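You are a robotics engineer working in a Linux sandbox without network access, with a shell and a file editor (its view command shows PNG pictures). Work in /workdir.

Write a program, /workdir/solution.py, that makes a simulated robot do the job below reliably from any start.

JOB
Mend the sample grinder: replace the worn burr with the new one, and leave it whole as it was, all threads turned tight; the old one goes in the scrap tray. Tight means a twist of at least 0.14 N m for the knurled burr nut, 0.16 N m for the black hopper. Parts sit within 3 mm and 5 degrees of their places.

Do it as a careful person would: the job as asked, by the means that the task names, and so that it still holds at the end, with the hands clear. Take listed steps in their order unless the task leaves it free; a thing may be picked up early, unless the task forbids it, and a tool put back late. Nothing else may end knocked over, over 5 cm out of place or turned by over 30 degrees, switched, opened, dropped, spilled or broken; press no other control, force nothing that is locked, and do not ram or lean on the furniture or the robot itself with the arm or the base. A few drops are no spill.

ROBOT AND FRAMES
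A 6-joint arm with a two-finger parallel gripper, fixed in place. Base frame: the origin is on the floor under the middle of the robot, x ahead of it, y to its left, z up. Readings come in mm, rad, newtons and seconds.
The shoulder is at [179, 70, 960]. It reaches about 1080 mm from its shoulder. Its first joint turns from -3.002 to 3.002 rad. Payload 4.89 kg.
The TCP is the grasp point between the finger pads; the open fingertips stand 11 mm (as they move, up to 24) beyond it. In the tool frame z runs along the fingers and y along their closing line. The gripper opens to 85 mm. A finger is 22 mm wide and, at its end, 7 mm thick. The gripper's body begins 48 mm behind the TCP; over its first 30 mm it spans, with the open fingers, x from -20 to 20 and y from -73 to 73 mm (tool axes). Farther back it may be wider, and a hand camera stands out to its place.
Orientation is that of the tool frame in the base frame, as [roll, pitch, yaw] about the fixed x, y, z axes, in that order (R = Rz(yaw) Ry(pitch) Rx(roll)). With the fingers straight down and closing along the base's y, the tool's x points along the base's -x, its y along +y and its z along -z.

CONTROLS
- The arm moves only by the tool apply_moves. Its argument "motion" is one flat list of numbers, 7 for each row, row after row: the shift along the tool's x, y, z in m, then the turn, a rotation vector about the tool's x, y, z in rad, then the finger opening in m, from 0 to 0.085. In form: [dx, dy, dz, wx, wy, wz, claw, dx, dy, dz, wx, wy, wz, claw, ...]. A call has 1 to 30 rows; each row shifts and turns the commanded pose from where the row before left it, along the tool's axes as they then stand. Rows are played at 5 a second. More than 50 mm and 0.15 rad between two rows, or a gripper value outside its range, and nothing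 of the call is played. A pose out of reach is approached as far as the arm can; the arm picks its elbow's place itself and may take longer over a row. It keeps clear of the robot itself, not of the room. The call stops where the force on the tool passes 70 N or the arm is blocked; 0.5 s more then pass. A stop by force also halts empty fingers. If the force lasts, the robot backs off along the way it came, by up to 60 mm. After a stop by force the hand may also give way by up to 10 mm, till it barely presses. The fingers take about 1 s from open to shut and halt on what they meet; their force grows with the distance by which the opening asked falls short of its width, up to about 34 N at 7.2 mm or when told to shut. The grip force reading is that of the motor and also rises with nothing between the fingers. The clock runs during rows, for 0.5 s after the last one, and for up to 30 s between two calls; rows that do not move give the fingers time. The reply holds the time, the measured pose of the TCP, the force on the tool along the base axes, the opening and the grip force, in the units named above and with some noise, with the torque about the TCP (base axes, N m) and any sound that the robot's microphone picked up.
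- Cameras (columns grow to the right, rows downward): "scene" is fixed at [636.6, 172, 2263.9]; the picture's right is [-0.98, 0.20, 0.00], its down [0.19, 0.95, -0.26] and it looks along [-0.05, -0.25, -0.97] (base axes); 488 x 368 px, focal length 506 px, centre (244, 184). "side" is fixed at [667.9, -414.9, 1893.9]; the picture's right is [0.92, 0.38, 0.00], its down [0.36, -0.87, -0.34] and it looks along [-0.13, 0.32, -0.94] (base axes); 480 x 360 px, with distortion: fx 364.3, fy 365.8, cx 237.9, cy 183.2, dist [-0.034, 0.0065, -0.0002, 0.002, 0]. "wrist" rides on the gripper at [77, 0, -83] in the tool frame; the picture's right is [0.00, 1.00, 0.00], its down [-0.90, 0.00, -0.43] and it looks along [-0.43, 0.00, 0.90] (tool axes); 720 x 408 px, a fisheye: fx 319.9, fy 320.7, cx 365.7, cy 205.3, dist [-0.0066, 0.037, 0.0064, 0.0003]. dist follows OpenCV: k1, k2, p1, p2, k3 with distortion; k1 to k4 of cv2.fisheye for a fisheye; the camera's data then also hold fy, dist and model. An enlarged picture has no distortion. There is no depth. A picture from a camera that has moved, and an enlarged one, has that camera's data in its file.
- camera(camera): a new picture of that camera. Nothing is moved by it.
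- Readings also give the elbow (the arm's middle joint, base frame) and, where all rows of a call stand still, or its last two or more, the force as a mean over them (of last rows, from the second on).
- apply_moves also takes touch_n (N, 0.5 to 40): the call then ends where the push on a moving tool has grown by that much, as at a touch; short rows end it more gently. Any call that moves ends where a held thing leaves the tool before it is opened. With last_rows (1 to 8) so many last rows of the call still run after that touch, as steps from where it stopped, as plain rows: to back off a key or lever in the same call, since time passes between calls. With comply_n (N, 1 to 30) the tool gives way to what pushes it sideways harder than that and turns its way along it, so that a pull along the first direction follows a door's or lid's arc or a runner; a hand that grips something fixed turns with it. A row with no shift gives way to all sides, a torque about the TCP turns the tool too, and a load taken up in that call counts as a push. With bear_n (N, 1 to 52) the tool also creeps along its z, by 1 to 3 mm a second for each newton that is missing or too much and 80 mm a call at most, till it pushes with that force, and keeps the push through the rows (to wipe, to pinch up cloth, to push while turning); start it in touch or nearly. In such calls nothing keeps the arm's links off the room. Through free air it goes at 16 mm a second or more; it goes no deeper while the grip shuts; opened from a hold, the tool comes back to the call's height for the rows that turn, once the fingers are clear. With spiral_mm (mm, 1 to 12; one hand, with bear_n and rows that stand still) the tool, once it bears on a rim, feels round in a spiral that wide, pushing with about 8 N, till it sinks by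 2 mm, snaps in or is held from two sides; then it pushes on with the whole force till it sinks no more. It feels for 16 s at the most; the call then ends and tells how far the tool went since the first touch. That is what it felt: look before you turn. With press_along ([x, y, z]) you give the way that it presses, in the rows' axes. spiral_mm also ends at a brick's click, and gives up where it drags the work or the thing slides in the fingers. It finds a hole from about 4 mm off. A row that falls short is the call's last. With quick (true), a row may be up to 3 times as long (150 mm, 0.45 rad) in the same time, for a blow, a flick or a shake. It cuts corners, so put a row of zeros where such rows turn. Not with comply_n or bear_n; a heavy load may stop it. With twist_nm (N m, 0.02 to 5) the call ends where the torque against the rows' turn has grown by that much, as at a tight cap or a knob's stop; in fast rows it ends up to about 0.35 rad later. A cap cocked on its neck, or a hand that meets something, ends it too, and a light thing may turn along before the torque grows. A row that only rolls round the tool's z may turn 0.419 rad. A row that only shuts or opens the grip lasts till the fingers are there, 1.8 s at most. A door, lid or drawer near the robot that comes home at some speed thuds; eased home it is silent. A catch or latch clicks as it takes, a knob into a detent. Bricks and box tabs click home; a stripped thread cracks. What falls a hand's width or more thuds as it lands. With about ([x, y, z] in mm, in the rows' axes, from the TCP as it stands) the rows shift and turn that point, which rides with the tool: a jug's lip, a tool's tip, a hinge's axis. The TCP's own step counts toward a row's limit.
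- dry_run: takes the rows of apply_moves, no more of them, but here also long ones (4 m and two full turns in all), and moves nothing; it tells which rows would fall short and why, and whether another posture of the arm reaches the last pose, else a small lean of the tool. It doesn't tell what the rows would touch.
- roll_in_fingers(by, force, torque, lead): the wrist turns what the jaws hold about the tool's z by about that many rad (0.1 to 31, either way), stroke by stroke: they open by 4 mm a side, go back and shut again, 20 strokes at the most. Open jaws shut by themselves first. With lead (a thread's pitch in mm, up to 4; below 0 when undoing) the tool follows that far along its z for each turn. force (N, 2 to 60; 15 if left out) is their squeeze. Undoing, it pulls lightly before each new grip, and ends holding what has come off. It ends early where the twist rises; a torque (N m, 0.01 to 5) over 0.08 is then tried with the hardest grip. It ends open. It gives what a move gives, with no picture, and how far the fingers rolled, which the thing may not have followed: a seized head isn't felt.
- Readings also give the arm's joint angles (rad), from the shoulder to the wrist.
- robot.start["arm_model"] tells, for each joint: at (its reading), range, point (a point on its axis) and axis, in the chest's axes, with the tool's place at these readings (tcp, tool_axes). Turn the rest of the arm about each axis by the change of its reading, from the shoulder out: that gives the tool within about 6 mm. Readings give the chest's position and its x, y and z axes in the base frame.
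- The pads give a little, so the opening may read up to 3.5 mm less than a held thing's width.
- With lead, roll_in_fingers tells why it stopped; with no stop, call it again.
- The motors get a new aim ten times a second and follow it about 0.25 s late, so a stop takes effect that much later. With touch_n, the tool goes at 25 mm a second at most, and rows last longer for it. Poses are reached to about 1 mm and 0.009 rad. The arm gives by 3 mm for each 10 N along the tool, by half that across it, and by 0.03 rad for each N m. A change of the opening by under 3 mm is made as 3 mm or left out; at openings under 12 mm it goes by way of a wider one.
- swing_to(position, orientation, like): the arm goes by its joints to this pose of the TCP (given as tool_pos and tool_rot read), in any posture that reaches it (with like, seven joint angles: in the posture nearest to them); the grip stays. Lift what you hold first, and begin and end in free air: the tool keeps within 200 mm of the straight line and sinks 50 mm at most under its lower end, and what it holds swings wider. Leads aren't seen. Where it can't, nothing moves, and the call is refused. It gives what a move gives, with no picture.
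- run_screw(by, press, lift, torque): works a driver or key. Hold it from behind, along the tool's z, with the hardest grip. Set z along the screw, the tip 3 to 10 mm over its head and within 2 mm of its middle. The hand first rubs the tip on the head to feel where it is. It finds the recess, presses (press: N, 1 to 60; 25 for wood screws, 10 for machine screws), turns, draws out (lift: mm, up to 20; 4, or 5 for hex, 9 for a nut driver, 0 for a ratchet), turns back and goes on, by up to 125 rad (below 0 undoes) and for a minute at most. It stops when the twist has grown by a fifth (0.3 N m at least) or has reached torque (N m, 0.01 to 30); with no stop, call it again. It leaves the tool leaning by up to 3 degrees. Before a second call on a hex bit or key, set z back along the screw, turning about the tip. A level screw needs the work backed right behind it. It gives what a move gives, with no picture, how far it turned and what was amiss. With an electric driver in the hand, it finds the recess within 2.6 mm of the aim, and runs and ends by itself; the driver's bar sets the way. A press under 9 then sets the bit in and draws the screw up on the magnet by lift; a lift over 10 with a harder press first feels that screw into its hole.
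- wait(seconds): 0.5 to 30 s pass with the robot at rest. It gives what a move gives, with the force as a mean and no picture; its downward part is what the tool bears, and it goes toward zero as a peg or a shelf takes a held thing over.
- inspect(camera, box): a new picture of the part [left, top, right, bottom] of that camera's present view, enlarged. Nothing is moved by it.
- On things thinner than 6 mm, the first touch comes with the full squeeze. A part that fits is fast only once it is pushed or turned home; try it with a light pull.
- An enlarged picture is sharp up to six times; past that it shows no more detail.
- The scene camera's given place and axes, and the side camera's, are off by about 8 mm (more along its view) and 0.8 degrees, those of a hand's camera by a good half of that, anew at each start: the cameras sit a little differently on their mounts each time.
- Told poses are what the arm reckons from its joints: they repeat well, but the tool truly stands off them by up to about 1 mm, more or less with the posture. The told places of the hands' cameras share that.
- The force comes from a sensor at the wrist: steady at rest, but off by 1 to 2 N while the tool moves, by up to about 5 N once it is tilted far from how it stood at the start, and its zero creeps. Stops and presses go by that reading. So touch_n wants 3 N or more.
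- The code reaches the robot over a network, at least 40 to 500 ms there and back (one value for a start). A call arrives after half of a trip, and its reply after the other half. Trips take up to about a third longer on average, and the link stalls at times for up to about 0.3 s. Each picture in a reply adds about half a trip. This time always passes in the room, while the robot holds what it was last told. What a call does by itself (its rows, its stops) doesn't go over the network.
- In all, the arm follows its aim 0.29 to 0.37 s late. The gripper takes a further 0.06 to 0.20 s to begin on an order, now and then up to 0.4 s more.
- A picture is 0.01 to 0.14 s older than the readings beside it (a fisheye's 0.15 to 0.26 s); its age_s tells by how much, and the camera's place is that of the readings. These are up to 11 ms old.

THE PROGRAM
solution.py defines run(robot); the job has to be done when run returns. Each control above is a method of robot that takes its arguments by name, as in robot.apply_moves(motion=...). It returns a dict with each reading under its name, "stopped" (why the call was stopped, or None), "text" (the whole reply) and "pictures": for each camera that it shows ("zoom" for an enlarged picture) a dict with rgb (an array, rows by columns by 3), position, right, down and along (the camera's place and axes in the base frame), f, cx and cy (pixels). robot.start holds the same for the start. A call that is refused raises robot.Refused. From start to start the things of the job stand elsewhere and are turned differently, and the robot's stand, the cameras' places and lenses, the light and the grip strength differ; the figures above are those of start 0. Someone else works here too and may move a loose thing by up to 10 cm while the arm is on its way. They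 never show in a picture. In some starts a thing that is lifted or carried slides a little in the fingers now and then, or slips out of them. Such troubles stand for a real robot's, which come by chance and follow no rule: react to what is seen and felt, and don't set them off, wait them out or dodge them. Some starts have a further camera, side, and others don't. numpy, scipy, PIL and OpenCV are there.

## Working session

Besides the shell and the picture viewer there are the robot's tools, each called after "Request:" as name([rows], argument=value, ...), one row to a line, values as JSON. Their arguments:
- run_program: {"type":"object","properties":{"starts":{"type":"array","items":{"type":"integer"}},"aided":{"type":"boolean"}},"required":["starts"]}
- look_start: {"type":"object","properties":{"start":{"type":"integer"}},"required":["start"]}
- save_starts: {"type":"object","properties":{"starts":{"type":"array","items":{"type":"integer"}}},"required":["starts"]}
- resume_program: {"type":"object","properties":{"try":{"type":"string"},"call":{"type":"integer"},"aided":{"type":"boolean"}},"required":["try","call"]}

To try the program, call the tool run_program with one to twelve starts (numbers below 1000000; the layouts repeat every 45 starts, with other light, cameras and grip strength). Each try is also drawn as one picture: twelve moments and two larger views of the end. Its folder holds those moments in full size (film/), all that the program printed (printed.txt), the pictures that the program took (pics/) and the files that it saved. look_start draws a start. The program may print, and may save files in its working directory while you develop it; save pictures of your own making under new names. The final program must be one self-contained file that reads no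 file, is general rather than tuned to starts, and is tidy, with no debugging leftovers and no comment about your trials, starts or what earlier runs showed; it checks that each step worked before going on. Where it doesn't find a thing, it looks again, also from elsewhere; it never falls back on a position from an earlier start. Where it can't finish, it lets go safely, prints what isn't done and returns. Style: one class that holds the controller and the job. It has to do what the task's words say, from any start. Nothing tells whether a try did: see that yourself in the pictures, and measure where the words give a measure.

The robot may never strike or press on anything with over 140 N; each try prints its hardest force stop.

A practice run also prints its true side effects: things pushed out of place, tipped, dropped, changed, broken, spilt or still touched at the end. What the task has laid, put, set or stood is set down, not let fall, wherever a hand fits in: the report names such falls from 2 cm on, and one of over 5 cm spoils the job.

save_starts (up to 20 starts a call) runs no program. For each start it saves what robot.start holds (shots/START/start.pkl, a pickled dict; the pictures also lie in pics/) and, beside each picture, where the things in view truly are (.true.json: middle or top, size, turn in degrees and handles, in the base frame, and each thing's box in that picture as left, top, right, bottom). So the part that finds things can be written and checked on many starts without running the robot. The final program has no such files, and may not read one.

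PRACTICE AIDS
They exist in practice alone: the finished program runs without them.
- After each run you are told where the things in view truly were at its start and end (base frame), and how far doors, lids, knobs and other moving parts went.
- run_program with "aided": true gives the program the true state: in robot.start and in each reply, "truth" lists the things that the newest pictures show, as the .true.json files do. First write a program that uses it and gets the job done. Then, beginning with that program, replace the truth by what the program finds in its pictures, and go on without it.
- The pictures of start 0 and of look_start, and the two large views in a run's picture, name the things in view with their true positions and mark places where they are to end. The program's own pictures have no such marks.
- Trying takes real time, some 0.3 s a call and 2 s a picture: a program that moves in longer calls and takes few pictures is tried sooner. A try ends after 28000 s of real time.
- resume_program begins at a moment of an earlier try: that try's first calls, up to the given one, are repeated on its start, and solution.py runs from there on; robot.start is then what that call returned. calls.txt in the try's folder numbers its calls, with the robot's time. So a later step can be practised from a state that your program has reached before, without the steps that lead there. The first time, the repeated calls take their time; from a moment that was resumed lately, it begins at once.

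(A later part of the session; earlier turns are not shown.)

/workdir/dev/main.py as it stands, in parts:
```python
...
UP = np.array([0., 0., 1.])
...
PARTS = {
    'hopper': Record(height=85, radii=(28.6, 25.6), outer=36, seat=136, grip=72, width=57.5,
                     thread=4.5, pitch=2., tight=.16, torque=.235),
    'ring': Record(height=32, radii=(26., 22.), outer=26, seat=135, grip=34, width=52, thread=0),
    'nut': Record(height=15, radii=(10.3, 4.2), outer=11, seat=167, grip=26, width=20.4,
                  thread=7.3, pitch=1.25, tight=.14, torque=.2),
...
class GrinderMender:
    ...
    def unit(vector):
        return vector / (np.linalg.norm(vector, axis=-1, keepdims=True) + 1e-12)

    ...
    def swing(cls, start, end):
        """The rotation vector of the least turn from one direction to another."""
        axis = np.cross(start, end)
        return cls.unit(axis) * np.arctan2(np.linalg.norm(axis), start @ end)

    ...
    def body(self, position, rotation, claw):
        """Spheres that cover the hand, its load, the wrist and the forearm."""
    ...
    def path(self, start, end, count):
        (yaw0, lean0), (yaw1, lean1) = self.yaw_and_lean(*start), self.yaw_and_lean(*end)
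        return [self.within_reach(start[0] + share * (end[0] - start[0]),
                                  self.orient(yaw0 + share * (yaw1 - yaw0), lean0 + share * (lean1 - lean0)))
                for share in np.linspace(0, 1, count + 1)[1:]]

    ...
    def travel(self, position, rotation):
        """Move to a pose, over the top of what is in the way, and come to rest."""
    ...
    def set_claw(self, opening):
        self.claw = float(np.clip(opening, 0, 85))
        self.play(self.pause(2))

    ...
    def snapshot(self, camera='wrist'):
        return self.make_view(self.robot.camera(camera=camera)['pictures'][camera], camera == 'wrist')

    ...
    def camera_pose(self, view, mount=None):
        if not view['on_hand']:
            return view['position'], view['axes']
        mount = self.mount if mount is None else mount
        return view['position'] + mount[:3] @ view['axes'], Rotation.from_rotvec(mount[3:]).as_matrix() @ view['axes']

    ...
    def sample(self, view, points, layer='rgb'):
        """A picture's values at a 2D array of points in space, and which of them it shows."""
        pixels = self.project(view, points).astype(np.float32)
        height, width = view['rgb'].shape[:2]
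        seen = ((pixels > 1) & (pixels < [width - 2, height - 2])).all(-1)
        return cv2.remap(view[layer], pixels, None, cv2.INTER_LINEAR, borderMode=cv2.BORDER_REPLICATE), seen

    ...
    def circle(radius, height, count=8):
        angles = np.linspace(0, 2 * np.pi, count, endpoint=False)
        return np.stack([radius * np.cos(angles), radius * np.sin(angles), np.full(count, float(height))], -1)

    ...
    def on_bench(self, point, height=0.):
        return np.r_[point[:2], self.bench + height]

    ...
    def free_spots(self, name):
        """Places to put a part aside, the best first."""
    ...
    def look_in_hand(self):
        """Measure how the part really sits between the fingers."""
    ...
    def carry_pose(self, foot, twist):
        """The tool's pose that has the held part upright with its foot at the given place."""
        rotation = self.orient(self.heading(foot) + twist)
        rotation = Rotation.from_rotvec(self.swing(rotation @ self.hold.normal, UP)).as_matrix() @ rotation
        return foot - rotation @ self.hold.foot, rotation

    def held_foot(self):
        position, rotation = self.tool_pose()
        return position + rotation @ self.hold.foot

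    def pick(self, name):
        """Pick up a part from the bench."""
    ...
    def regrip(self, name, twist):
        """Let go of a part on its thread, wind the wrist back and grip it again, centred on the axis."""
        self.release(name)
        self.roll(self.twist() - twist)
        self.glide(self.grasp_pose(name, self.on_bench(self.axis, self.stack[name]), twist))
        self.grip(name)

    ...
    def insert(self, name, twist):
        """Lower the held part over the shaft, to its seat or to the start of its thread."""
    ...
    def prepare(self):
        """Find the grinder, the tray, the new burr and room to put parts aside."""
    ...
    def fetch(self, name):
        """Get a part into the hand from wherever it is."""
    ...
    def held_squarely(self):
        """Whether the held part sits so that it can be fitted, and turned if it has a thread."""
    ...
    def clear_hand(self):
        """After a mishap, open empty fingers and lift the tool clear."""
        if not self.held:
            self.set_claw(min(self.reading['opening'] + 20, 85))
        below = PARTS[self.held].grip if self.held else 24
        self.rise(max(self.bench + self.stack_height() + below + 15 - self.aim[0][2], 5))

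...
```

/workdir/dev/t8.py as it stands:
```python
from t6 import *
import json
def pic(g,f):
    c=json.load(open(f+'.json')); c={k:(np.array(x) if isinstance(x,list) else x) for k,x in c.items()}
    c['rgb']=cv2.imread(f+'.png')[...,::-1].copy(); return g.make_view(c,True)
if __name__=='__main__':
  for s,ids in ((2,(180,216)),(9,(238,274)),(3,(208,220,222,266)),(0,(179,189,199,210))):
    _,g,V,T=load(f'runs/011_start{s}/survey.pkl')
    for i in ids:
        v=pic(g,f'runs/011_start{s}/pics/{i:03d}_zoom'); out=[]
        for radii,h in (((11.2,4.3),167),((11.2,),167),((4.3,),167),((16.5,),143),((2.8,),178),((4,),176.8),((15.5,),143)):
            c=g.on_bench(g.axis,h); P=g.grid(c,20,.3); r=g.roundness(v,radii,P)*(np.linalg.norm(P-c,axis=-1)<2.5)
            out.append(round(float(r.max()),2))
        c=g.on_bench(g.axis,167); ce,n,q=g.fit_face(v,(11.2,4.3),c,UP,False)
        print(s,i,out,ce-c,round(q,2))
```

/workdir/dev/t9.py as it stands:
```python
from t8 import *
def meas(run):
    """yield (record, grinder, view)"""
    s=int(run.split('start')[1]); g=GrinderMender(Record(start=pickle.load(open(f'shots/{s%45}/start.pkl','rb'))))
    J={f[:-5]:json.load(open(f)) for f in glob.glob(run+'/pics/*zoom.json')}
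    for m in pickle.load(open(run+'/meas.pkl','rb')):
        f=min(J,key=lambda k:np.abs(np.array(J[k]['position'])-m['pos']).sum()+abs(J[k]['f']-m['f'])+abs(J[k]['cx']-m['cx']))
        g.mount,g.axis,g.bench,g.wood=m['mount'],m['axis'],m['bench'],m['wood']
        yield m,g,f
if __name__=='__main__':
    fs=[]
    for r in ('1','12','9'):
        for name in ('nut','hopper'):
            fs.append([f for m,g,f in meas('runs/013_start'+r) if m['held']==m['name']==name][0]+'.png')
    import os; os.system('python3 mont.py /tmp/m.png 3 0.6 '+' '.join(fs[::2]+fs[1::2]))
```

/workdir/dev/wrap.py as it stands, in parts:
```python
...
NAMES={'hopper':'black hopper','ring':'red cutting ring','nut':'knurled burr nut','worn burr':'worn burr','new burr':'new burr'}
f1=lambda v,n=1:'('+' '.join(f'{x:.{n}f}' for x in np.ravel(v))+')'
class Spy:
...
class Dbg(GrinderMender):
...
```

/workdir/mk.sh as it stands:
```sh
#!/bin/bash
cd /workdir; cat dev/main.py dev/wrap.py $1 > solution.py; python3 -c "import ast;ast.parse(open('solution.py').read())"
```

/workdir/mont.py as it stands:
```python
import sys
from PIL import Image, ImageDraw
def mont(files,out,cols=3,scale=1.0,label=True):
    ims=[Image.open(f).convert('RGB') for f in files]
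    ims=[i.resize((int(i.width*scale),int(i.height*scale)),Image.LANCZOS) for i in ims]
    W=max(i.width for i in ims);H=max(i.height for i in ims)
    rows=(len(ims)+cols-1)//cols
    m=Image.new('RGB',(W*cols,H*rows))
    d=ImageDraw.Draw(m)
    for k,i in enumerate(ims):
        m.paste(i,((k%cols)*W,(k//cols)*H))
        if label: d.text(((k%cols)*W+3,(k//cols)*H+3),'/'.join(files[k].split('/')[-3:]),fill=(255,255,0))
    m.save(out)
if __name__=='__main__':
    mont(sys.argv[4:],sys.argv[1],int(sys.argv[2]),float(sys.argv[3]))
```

View /tmp/m.png

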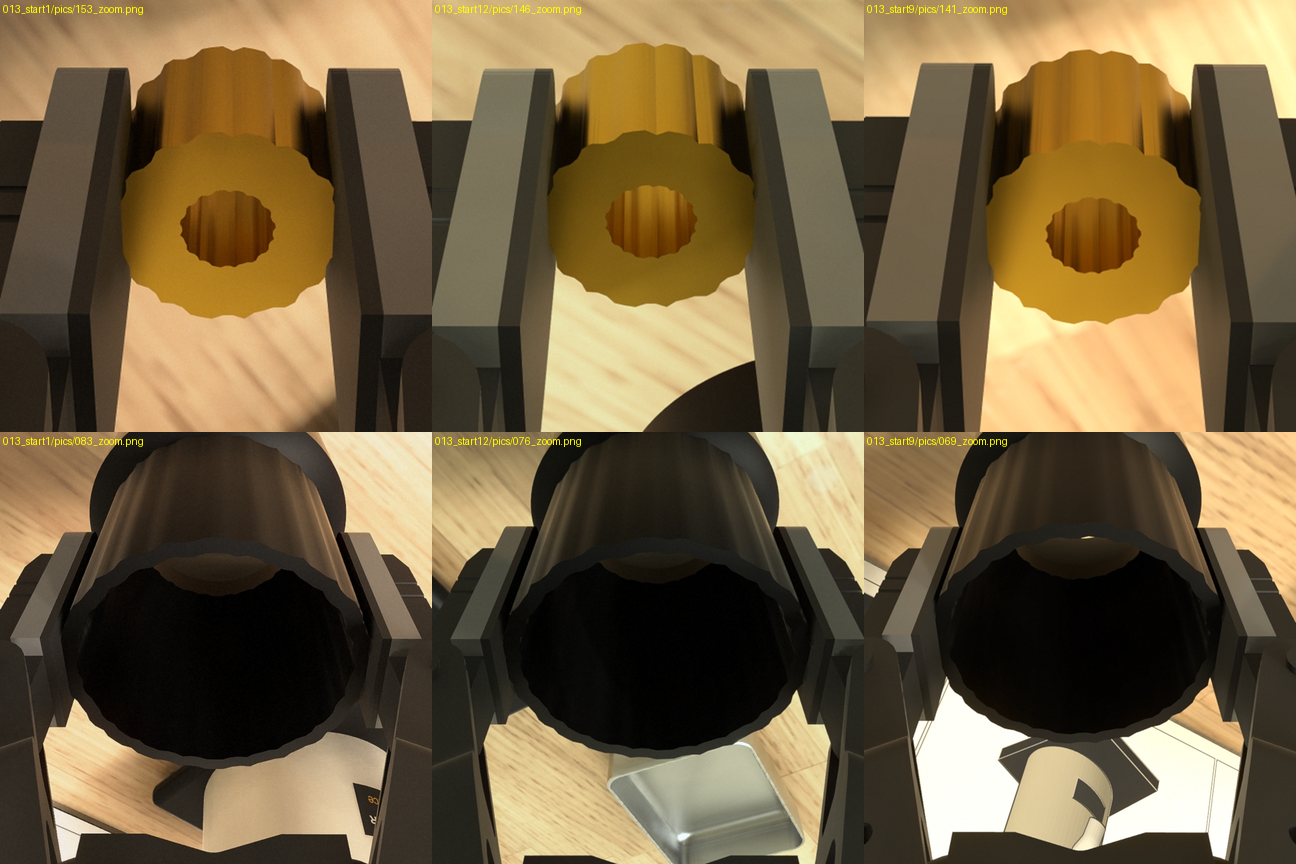

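```bash
cd /workdir && awk '$1>=64 && $1<=80' runs/013_start3/log.txt | cut -c1-150; cat > dev/t10.py <<'E'
from t9 import *
def rim_rays(self, view, rims, centre, normal, width):
    spokes = Rotation.from_rotvec(self.swing(UP, normal)).apply(self.circle(1, 0, 120))
    offsets = np.linspace(-1.3, 1.3, 53) * width
    origin,axes=self.camera_pose(view)
    rays, wanted, count = [], [], 0
    for radius,depth,side,front in rims:
        use=spokes[(np.abs(spokes@axes[0])<=side)&(spokes@self.unit(np.cross(normal,np.cross(origin-centre,normal)))>=front)]; count+=len(use)
        c=centre-depth*normal
        tone, seen = self.sample(view, c + use[:, None] * (radius + offsets)[:, None], 'tone')
        tone = cv2.GaussianBlur(tone, (0, 0), sigmaX=.14 / (offsets[1] - offsets[0]), sigmaY=.3)
        slope = np.linalg.norm(np.gradient(tone, offsets, axis=1), axis=-1)
        best = (slope * np.exp(-.5 * (offsets / width) ** 2))[:, 2:-2].argmax(1) + 2
        keep = seen.all(1) & (slope[np.arange(len(best)), best] > .5)
        rays.append((c + use * (radius + offsets[best])[:, None])[keep])
        wanted.append(np.tile([radius,depth],(keep.sum(),1)))
    return np.vstack(rays) - origin, np.vstack(wanted).T, count
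def fit_face(self, view, rims, centre, normal, free_tilt):
    origin = self.camera_pose(view)[0]
    state = np.r_[centre, normal[:2] / normal[2]]
    tolerance = .4 + .008 * rims[0][0]
    def misfit(values):
        full = np.r_[values, state[len(values):], 1]; n=self.unit(full[3:]); c=full[:3]-depths[:,None]*n
        hits = origin + rays * ((c - origin) @ n / (rays @ n))[:, None]
        return np.linalg.norm(hits - c, axis=1) - radii
    for width, free in zip((1.4, 1.2, 1., .9), (3, 5, 5, 5) if free_tilt else (3, 3, 3)):
        rays, (radii,depths),count = rim_rays(self,view, rims, centre, normal, width)
        fit = least_squares(misfit, state[:free], loss='cauchy', f_scale=tolerance, x_scale=[1, 1, 1, .02, .02][:free])
        state[:free] = fit.x
        centre, normal = state[:3].copy(), self.unit(np.r_[state[3:], 1])
    return centre, normal, np.sum(np.abs(fit.fun) < tolerance) / count
if __name__=='__main__':
  D={}
  for run in sorted(glob.glob('runs/013_*')):
    for m,g,f in meas(run):
        if m['held']==m['name'] and m['r']>.6: D.setdefault(m['name'],[]).append((m,Record(**g.__dict__),pic(g,f)))
  def ev(name,rims,free=True):
    E=[]
    for m,gd,v in D[name][:25]:
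        g.__dict__.update(gd.__dict__); p,R=m['pose']; h=PARTS[name].height
        c,n,q=fit_face(g,v,rims,m['c'],-R[:,2],free); foot=(c-h*n-p)@R; T=(np.array(m['truth']['centre'])-p)@R
        E.append([*(foot-T)[:2],foot[2]-PARTS[name].grip,*np.degrees((n@R)[:2]),q])
    print(name,rims,free,np.mean(E,0),np.std(E,0))
  for r in (10.3,10.45):
    ev('nut',[(r,0,1,-1),(4.2,0,1,-1)]); ev('nut',[(r,0,.8,-1),(4.2,0,1,-1)]); ev('nut',[(r,0,.8,-1),(4.2,0,1,-1),(r,15,1,.6)]); ev('nut',[(r,0,.9,-1),(4.2,0,1,-1),(r,15,1,.6)]);ev('nut',[(r,0,.8,-1),(4.2,0,1,-1)],False)
  for r in (11.2,11.3):
    for n in ('new burr','worn burr'): ev(n,[(r,0,1,-1),(4.3,0,1,-1)]); ev(n,[(r,0,1,-1),(4.3,0,1,-1)],False)
  ev('hopper',[(28.6,0,1,-1),(25.6,0,1,-1)]); ev('hopper',[(28.6,0,.8,-1),(25.6,0,1,-1)]); ev('ring',[(26,0,1,-1),(22,0,1,-1)]); ev('ring',[(26,0,.8,-1),(22,0,1,-1)])
E
python3 dev/t10.py
```

```text
  64  107.2    m nut r=0.93 q=1.00 c=(568.9 -242.5 1093.6) n=(0.0 0.0) err(0.9 -0.5 2.1) truetilt 0 (0.05 0.82)True
  64  107.2 < look_at_grinder axis (568.8 -242.4 910.5)
  67  115.1 > unscrew hopper
  68  116.1    ~ {'twist_nm': 0.45} stopped in row 2: the torque grew by the amount asked p (568.6 -241.9 1123.6) F (-1.9 2.0 -0.1) op 56.7
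  68  116.1    roll -5.5 p-axis (-0.2 0.5 213.1) F (-1.9 2.0 -0.1) Tz 0.04 op 56.7 gf 43.6
  69  117.3    ~ {'touch_n': 5.0} stopped in row 3: touch p (568.6 -241.9 1123.7) F (0.1 0.1 -0.1) op 56.7
  74  125.8    roll -5.5 p-axis (0.1 -0.6 214.6) F (-0.6 -0.2 -0.9) Tz -0.01 op 56.4 gf 43.1
  76  129.0 > put_aside
  78  135.2    . bare (0.660)
  78  135.2 > set_down (424.2 -98.4 910.5) (0.0)
  79  137.3 > look_in_hand
  80  137.3    m hopper r=0.67 q=0.91 c=(426.8 -100.2 1026.7) n=(0.3 -0.5) err(-0.4 0.2 2.2) truetilt 1 (-0.13 -0.21)True
  80  137.3 < look_in_hand True foot (-1.8 0.1 72.4) n (-0.7 -0.2)
nut [(10.3, 0, 1, -1), (4.2, 0, 1, -1)] True [-2.17 -0.    1.92  2.48  0.71  0.97] [0.74 0.52 0.83 0.68 0.26 0.02]
nut [(10.3, 0, 0.8, -1), (4.2, 0, 1, -1)] True [ 0.29  0.03 -0.39  0.11  0.75  0.97] [1.05 0.54 0.91 0.88 0.29 0.02]
nut [(10.3, 0, 0.8, -1), (4.2, 0, 1, -1), (10.3, 15, 1, 0.6)] True [ 0.28  0.15 -0.4   0.09  0.23  0.97] [0.54 0.53 0.77 0.18 0.21 0.02]
nut [(10.3, 0, 0.9, -1), (4.2, 0, 1, -1), (10.3, 15, 1, 0.6)] True [ 0.31  0.16 -0.44  0.1   0.19  0.97] [0.55 0.53 0.79 0.18 0.21 0.02]
nut [(10.3, 0, 0.8, -1), (4.2, 0, 1, -1)] False [ 0.37  0.21 -0.48  0.   -0.    0.96] [0.58 0.55 0.8  0.   0.   0.02]
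nut [(10.45, 0, 1, -1), (4.2, 0, 1, -1)] True [-3.09 -0.01  3.07  2.49  0.71  0.97] [0.77 0.52 0.85 0.7  0.27 0.02]
nut [(10.45, 0, 0.8, -1), (4.2, 0, 1, -1)] True [ 0.07  0.03  0.07 -0.48  0.74  0.97] [1.15 0.54 1.   0.93 0.3  0.02]
nut [(10.45, 0, 0.8, -1), (4.2, 0, 1, -1), (10.45, 15, 1, 0.6)] True [-0.38  0.14  0.48 -0.07  0.26  0.97] [0.55 0.52 0.76 0.18 0.23 0.02]
nut [(10.45, 0, 0.9, -1), (4.2, 0, 1, -1), (10.45, 15, 1, 0.6)] True [-0.37  0.14  0.46 -0.07  0.2   0.97] [0.55 0.53 0.77 0.18 0.23 0.02]
nut [(10.45, 0, 0.8, -1), (4.2, 0, 1, -1)] False [-0.41  0.2   0.5   0.   -0.    0.96] [0.6  0.55 0.8  0.   0.   0.02]
new burr [(11.2, 0, 1, -1), (4.3, 0, 1, -1)] True [ 0.99 -0.   -1.09 -0.39  0.02  0.98] [0.35 0.4  0.76 0.21 0.25 0.01]
new burr [(11.2, 0, 1, -1), (4.3, 0, 1, -1)] False [ 0.61  0.   -0.84  0.    0.    0.98] [0.4  0.46 0.79 0.   0.   0.02]
worn burr [(11.2, 0, 1, -1), (4.3, 0, 1, -1)] True [ 1.44  0.1  -1.22 -0.55 -0.1   0.98] [0.51 0.66 0.53 0.27 0.28 0.01]
worn burr [(11.2, 0, 1, -1), (4.3, 0, 1, -1)] False [ 0.86  0.06 -0.82 -0.   -0.    0.98] [0.45 0.63 0.6  0.   0.   0.01]
new burr [(11.3, 0, 1, -1), (4.3, 0, 1, -1)] True [ 0.45 -0.01 -0.47 -0.42  0.04  0.98] [0.37 0.39 0.78 0.23 0.25 0.01]
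new burr [(11.3, 0, 1, -1), (4.3, 0, 1, -1)] False [ 0.02  0.   -0.17  0.    0.    0.98] [0.41 0.46 0.79 0.   0.   0.02]
worn burr [(11.3, 0, 1, -1), (4.3, 0, 1, -1)] True [ 0.99  0.1  -0.66 -0.66 -0.11  0.98] [0.59 0.65 0.54 0.32 0.28 0.01]
worn burr [(11.3, 0, 1, -1), (4.3, 0, 1, -1)] False [ 0.29  0.06 -0.18 -0.   -0.    0.98] [0.46 0.64 0.58 0.   0.   0.01]
hopper [(28.6, 0, 1, -1), (25.6, 0, 1, -1)] True [ 0.54 -0.03 -0.33 -0.02 -0.06  0.97] [0.91 0.56 1.45 0.38 0.14 0.02]
hopper [(28.6, 0, 0.8, -1), (25.6, 0, 1, -1)] True [ 0.47 -0.03 -0.3  -0.   -0.07  0.99] [0.79 0.53 1.35 0.32 0.13 0.01]
ring [(26, 0, 1, -1), (22, 0, 1, -1)] True [-0.02  0.08  0.13  0.2  -0.13  0.98] [0.52 0.56 0.63 0.26 0.14 0.01]
ring [(26, 0, 0.8, -1), (22, 0, 1, -1)] True [ 0.09  0.08  0.05  0.1  -0.12  1.  ] [0.53 0.57 0.63 0.24 0.14 0.  ]
```

```bash
cd /workdir && cat > dev/ed.py <<'E'
import re
class Ed:
    def __init__(s,f='/workdir/dev/main.py'): s.f=f; s.s=open(f).read()
    def rep(s,a,b,n=1):
        assert s.s.count(a)>=1 and (not n or s.s.count(a)==n),(a,s.s.count(a)); s.s=s.s.replace(a,b)
    def span(s,name):
        m=re.search(r'    def '+name+r'\(.*?(?=\n\n    (def |@|# ----)|\n\n\ndef run)',s.s,re.S); assert m,name; return m
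    def method(s,name,body): m=s.span(name); s.s=s.s[:m.start()]+body.strip('\n')+s.s[m.end():]
    def after(s,name,body): m=s.span(name); s.s=s.s[:m.end()]+'\n\n'+body.strip('\n')+s.s[m.end():]
    def drop(s,name): m=s.span(name); s.s=s.s[:m.start()]+s.s[m.end()+2:]
    def save(s): open(s.f,'w').write(s.s)
E
python3 - <<'E'
import sys; sys.path.insert(0,'/workdir/dev')
from ed import Ed
e=Ed()
e.rep("radii=(11.2, 4.3)","radii=(11.3, 4.3)"); e.rep("radii=(10.3, 4.2)","radii=(10.35, 4.2)")
e.rep("torque=.235","torque=.25"); e.rep("torque=.2)","torque=.22)")
e.method('rim_rays','''
    def rim_rays(self, view, rims, centre, normal, width):
        """Rays from the camera to the strongest edges near a part's rims, with each one's radius and depth."""
        origin, axes = self.camera_pose(view)
        spokes = Rotation.from_rotvec(self.swing(UP, normal)).apply(self.circle(1, 0, 120))
        toward = self.unit(np.cross(normal, np.cross(origin - centre, normal)))
        offsets = np.linspace(-1.3, 1.3, 53) * width
        rays, found = [], []
        for radius, depth, between_pads in rims:
            shown = spokes[((depth == 0) | (spokes @ toward > .6)) & (between_pads * np.abs(spokes @ axes[0]) < .85)]
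            middle = centre - depth * normal
            tone, seen = self.sample(view, middle + shown[:, None] * (radius + offsets)[:, None], 'tone')
            tone = cv2.GaussianBlur(tone, (0, 0), sigmaX=.14 / (offsets[1] - offsets[0]), sigmaY=.3)
            slope = np.linalg.norm(np.gradient(tone, offsets, axis=1), axis=-1)
            best = (slope * np.exp(-.5 * (offsets / width) ** 2))[:, 2:-2].argmax(1) + 2
            found.append(seen.all(1) & (slope[np.arange(len(best)), best] > .5))
            points = middle + shown * (radius + offsets[best])[:, None]
            rays.append(np.c_[points - origin, np.tile([radius, depth], (len(points), 1))][found[-1]])
        return np.vstack(rays), np.concatenate(found).mean()
''')
e.method('fit_face','''
    def fit_face(self, view, rims, centre, normal, free_tilt):
        """Fit rims to the edges. Returns the face's centre, its normal and the share of the rims that was seen."""
        origin = self.camera_pose(view)[0]
        state = np.r_[centre, normal[:2] / normal[2]]
        tolerance = .4 + .008 * rims[0][0]

        def misfit(values):
            full = np.r_[values, state[len(values):], 1]
            axis = self.unit(full[3:])
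            middles = full[:3] - origin - rays[:, 4:] * axis
            hits = rays[:, :3] * (middles @ axis / (rays[:, :3] @ axis))[:, None]
            return np.linalg.norm(hits - middles, axis=1) - rays[:, 3]

        for width, free in zip((1.4, 1.2, 1., .9), (3, 5, 5, 5) if free_tilt else (3, 3, 3)):
            rays, found = self.rim_rays(view, rims, centre, normal, width)
            if len(rays) < 60:
                return centre, normal, 0.
            fit = least_squares(misfit, state[:free], loss='cauchy', f_scale=tolerance, x_scale=[1, 1, 1, .02, .02][:free])
            state[:free] = fit.x
            centre, normal = state[:3].copy(), self.unit(np.r_[state[3:], 1])
        return centre, normal, found * np.mean(np.abs(fit.fun) < tolerance)
''')
e.rep("""        centre, normal, quality = self.fit_face(view, radii, centre, normal, free_tilt)
""","""        rims = [(rim, 0, name == self.held and rim == radius) for rim in radii]
        if name == self.held == 'nut':
            rims.append((radius, part.height, False))
        centre, normal, quality = self.fit_face(view, rims, centre, normal, free_tilt)
""")
e.method('held_squarely','''
    def held_within(self, offset, tilt):
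        """Whether the held part is no farther off the tool's axis and tilted no more than given."""
        x, y, z = self.hold.foot
        return np.hypot(x, y) < offset and -self.hold.normal[2] > np.cos(tilt) and -4 < z - PARTS[self.held].grip < 9
''')
e.rep("self.look_in_hand() and self.held_squarely()","self.look_in_hand() and self.held_within(9, .3)")
e.rep("""        self.stack[name] = self.held_foot()[2] - self.bench
        self.held = None
        if part.thread:
""","""        self.stack[name] = self.held_foot()[2] - self.bench
        centred = self.held_within(1.3, .025)
        self.held = None
        if part.thread:
            if not centred:
                self.regrip(name, twist)
""")
e.rep("self.set_claw(part.width - 14)","self.set_claw(part.width - 9)")
e.rep("PARTS[self.held].width - 7:","PARTS[self.held].width - 6:")
e.save()
E
cat > dev/x2.py <<'E'

def run(robot):
    spy=Spy(robot); d=Dbg(spy); T=spy.truth
    d.prepare()
    def tell(name,spot,h):
        spy.wait(seconds=2.5); d.snapshot('scene'); d.snapshot()
        t=T[NAMES[name]]; print('DROP',name,h,f1(np.array(t['centre'])-spot,0),t['tilt']); return t['tilt']<5 and t['centre'][2]>900
    for name in ('hopper','ring','nut'):
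        d.fetch(name); spot=d.free_spots(name)[0]
        for h in (60,120,190):
            d.travel(*d.carry_pose(spot+h*UP,0.)); d.held=None; d.set_claw(PARTS[name].width+4)
            ok=tell(name,spot,h); d.places[name]=d.on_bench(np.array(T[NAMES[name]]['centre']))
            if not ok or h==190: break
            try: d.pick(name)
            except Exception as e: print(e); d.clear_hand(); break
E
./mk.sh dev/x2.py
```

```text
(no output)
```

Request:
run_program(starts=[0,1,2,4,6,7], aided=true)

```text
start 0: the program ran to its end; ended at 317 s after 166 calls; force stops 0; side effects: sg hopper on the floor; picture: runs/014_start0/film.png
truly, at the start (base frame, mm): sample grinder middle [604.0, -240.0, 999.0], turned -179.0 degrees; new burr middle [485.0, -97.0, 922.0], turned -167.0 degrees; red cutting ring middle [605.0, -262.0, 1061.0], turned -179.0 degrees; knurled burr nut middle [605.0, -262.0, 1084.0], turned -179.0 degrees; black hopper middle [605.0, -262.0, 1088.0], turned -179.0 degrees; worn burr middle [605.0, -262.0, 1065.0], turned -179.0 degrees; scrap top [790.0, -180.0, 914.0], turned -153.0 degrees
truly, at the end (base frame, mm): sample grinder middle [604.0, -240.0, 999.0], turned -179.0 degrees; new burr middle [485.0, -97.0, 922.0], turned -167.0 degrees; red cutting ring middle [759.0, -113.0, 936.0], turned 148.0 degrees; knurled burr nut middle [580.0, -81.0, 917.0], turned 57.0 degrees; black hopper middle [1131.0, 721.0, 34.0], turned -9.0 degrees; worn burr middle [605.0, -262.0, 1065.0], turned -179.0 degrees; scrap top [791.0, -181.0, 914.0], turned -153.0 degrees; scrap tray middle [791.0, -181.0, 921.0], turned -153.0 degrees; grinder leaflet middle [652.0, -485.0, 1043.0], turned -176.0 degrees
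truly, parts that move: top sink unit drawer slides from 0 (shut) to 475 (open) mm: 0 at the start, 0 to 0 on the way, 0 at the end; second sink unit drawer slides from 0 (shut) to 475 (open) mm: 0 at the start, 0 to 0 on the way, 0 at the end
DROP hopper 60 (441 815 -876) 97
DROP ring 60 (-2 -7 16) 0
DROP ring 120 (-1 -0 16) 0
DROP ring 190 (69 -19 26) 90
DROP nut 60 (0 1 7) 0
DROP nut 120 (-1 -0 7) 0
DROP nut 190 (-2 1 7) 0

start 1: the program ran to its end; ended at 345 s after 152 calls; force stops 0; side effects: sg hopper on the floor; picture: runs/014_start1/film.png
truly, at the start (base frame, mm): sample grinder middle [658.0, -380.0, 999.0], turned -180.0 degrees; new burr middle [550.0, -195.0, 922.0], turned -132.0 degrees; red cutting ring middle [658.0, -402.0, 1061.0], turned -180.0 degrees; knurled burr nut middle [658.0, -402.0, 1084.0], turned -180.0 degrees; black hopper middle [658.0, -402.0, 1088.0], turned -180.0 degrees; worn burr middle [658.0, -402.0, 1065.0], turned -180.0 degrees; scrap top [757.0, -221.0, 914.0], turned -164.0 degrees
truly, at the end (base frame, mm): sample grinder middle [658.0, -380.0, 999.0], turned -180.0 degrees; new burr middle [550.0, -195.0, 922.0], turned -132.0 degrees; red cutting ring middle [616.0, -194.0, 936.0], turned 130.0 degrees; knurled burr nut middle [488.0, -306.0, 920.0], turned 144.0 degrees; black hopper middle [255.0, -289.0, 34.0], turned -107.0 degrees; worn burr middle [658.0, -402.0, 1065.0], turned -180.0 degrees; scrap top [757.0, -221.0, 914.0], turned -164.0 degrees; scrap tray middle [757.0, -221.0, 921.0], turned -164.0 degrees; grinder leaflet middle [650.0, -603.0, 1043.0], turned -177.0 degrees; top sink unit drawer middle [846.0, -372.0, 777.0], slid to 0.0 (shut 0.0, open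 475.0)
truly, parts that move: top sink unit drawer slides from 0 (shut) to 475 (open) mm: 0 at the start, 0 to 0 on the way, 0 at the end
DROP hopper 60 (-236 -11 -876) 97
DROP ring 60 (0 -1 16) 0
DROP ring 120 (0 -1 16) 0
DROP ring 190 (138 112 26) 90
DROP nut 60 (1 -1 7) 0
DROP nut 120 (-26 -24 10) 90

start 2: the program ran to its end; ended at 328 s after 166 calls; force stops 0; side effects: none; picture: runs/014_start2/film.png
truly, at the start (base frame, mm): sample grinder middle [671.0, -225.0, 999.0], turned 177.0 degrees; new burr middle [558.0, -88.0, 922.0], turned -146.0 degrees; red cutting ring middle [670.0, -247.0, 1061.0], turned 177.0 degrees; knurled burr nut middle [670.0, -247.0, 1084.0], turned 177.0 degrees; black hopper middle [670.0, -247.0, 1088.0], turned 177.0 degrees; scrap top [900.0, -234.0, 914.0], turned -162.0 degrees
truly, at the end (base frame, mm): sample grinder middle [671.0, -225.0, 999.0], turned 177.0 degrees; new burr middle [558.0, -88.0, 922.0], turned -146.0 degrees; red cutting ring middle [776.0, -98.0, 926.0], turned -112.0 degrees; knurled burr nut middle [630.0, -76.0, 917.0], turned 126.0 degrees; black hopper middle [791.0, -206.0, 944.0], turned 35.0 degrees; worn burr middle [670.0, -247.0, 1065.0], turned 177.0 degrees; scrap top [901.0, -235.0, 914.0], turned -160.0 degrees; scrap tray middle [901.0, -235.0, 921.0], turned -160.0 degrees
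truly, parts that move: top sink unit drawer slides from 0 (shut) to 475 (open) mm: 0 at the start, 0 to 0 on the way, 0 at the end; second sink unit drawer slides from 0 (shut) to 475 (open) mm: 0 at the start, 0 to 0 on the way, 0 at the end
DROP hopper 60 (-23 -103 34) 97
DROP ring 60 (0 -1 16) 0
DROP ring 120 (0 -1 16) 0
DROP ring 190 (-2 -7 16) 0
DROP nut 60 (1 5 7) 0
DROP nut 120 (-1 0 7) 0
DROP nut 190 (-4 3 7) 0

start 4: the program ran to its end; ended at 299 s after 167 calls; force stops 0; side effects: sg hopper on the floor; picture: runs/014_start4/film.png
truly, at the start (base frame, mm): sample grinder middle [741.0, -339.0, 999.0], turned 162.0 degrees; new burr middle [575.0, -129.0, 922.0], turned -115.0 degrees; red cutting ring middle [734.0, -361.0, 1061.0], turned 162.0 degrees; knurled burr nut middle [734.0, -361.0, 1084.0], turned 162.0 degrees; black hopper middle [734.0, -361.0, 1088.0], turned 162.0 degrees; worn burr middle [734.0, -361.0, 1065.0], turned 162.0 degrees; scrap top [925.0, -235.0, 914.0], turned -179.0 degrees
truly, at the end (base frame, mm): sample grinder middle [741.0, -339.0, 999.0], turned 162.0 degrees; new burr middle [575.0, -129.0, 922.0], turned -115.0 degrees; red cutting ring middle [745.0, -143.0, 926.0], turned 165.0 degrees; knurled burr nut middle [590.0, -240.0, 917.0], turned 107.0 degrees; black hopper middle [745.0, 677.0, 34.0], turned -174.0 degrees; worn burr middle [734.0, -361.0, 1065.0], turned 162.0 degrees; scrap top [925.0, -235.0, 914.0], turned -179.0 degrees; grinder leaflet middle [754.0, -570.0, 1043.0], turned 178.0 degrees; scrap tray middle [925.0, -235.0, 921.0], turned -179.0 degrees
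truly, parts that move: top sink unit drawer slides from 0 (shut) to 475 (open) mm: 0 at the start, 0 to 0 on the way, 0 at the end; second sink unit drawer slides from 0 (shut) to 475 (open) mm: 0 at the start, 0 to 0 on the way, 0 at the end
DROP hopper 60 (35 834 -875) 97
DROP ring 60 (4 11 17) 0
DROP ring 120 (-4 -8 17) 0
DROP ring 190 (11 14 17) 0
DROP nut 60 (-0 1 8) 0
DROP nut 120 (-0 0 8) 0
DROP nut 190 (-0 1 8) 0

start 6: the program ran to its end; ended at 369 s after 194 calls; force stops 0; side effects: sg ring on the floor; sg hopper on the floor; sg hopper was dropped, not set down; sg ring was dropped, not set down; picture: runs/014_start6/film.png
truly, at the start (base frame, mm): sample grinder middle [630.0, -262.0, 999.0], turned -136.0 degrees; new burr middle [644.0, -75.0, 922.0], turned -118.0 degrees; red cutting ring middle [646.0, -278.0, 1061.0], turned -136.0 degrees; knurled burr nut middle [646.0, -278.0, 1084.0], turned -136.0 degrees; black hopper middle [646.0, -278.0, 1088.0], turned -136.0 degrees; worn burr middle [646.0, -278.0, 1065.0], turned -136.0 degrees; scrap top [866.0, -239.0, 914.0], turned 155.0 degrees
truly, at the end (base frame, mm): sample grinder middle [630.0, -262.0, 999.0], turned -136.0 degrees; new burr middle [644.0, -75.0, 922.0], turned -118.0 degrees; knurled burr nut middle [766.0, -134.0, 917.0], turned 113.0 degrees; black hopper middle [773.0, 269.0, 42.0], turned -47.0 degrees; worn burr middle [646.0, -278.0, 1065.0], turned -136.0 degrees; scrap top [866.0, -239.0, 914.0], turned 155.0 degrees; scrap tray middle [866.0, -239.0, 921.0], turned 155.0 degrees; grinder leaflet middle [700.0, -507.0, 1043.0], turned -173.0 degrees; top sink unit drawer middle [896.0, -272.0, 777.0], slid to 0.0 (shut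 0.0, open 475.0)
truly, parts that move: top sink unit drawer slides from 0 (shut) to 475 (open) mm: 0 at the start, 0 to 0 on the way, 0 at the end; second sink unit drawer slides from 0 (shut) to 475 (open) mm: 0 at the start, 0 to 0 on the way, 0 at the end
DROP hopper 60 (2 2 42) 0
DROP hopper 120 (0 -0 42) 0
DROP hopper 190 (-5 379 -868) 0
DROP ring 60 (-1 1 16) 0
DROP ring 120 (0 -0 16) 0
DROP ring 190 (1626 23 -884) 90
DROP nut 60 (0 -0 7) 0
DROP nut 120 (0 1 7) 0
DROP nut 190 (0 -0 7) 0

start 7: the program ran to its end; ended at 338 s after 194 calls; force stops 0; side effects: none; picture: runs/014_start7/film.png
truly, at the start (base frame, mm): sample grinder middle [650.0, -340.0, 999.0], turned 177.0 degrees; new burr middle [648.0, -166.0, 922.0], turned -175.0 degrees; red cutting ring middle [649.0, -363.0, 1061.0], turned 177.0 degrees; knurled burr nut middle [649.0, -363.0, 1084.0], turned 177.0 degrees; black hopper middle [649.0, -363.0, 1088.0], turned 177.0 degrees; scrap top [759.0, -165.0, 914.0], turned -150.0 degrees
truly, at the end (base frame, mm): sample grinder middle [650.0, -340.0, 999.0], turned 177.0 degrees; new burr middle [648.0, -166.0, 922.0], turned -175.0 degrees; red cutting ring middle [455.0, -363.0, 926.0], turned 158.0 degrees; knurled burr nut middle [588.0, -123.0, 917.0], turned -136.0 degrees; black hopper middle [508.0, -206.0, 952.0], turned -118.0 degrees; worn burr middle [649.0, -363.0, 1065.0], turned 177.0 degrees; scrap top [759.0, -165.0, 914.0], turned -150.0 degrees; scrap tray middle [759.0, -165.0, 921.0], turned -150.0 degrees
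truly, parts that move: top sink unit drawer slides from 0 (shut) to 475 (open) mm: 0 at the start, 0 to 0 on the way, 0 at the end; second sink unit drawer slides from 0 (shut) to 475 (open) mm: 0 at the start, 0 to 0 on the way, 0 at the end
DROP hopper 60 (1 -1 42) 0
DROP hopper 120 (0 -1 42) 0
DROP hopper 190 (3 0 42) 0
DROP ring 60 (-1 -1 16) 0
DROP ring 120 (0 0 16) 0
DROP ring 190 (-2 -1 16) 0
DROP nut 60 (-3 -3 7) 0
DROP nut 120 (-16 -16 7) 0
DROP nut 190 (-1 -1 7) 0
```

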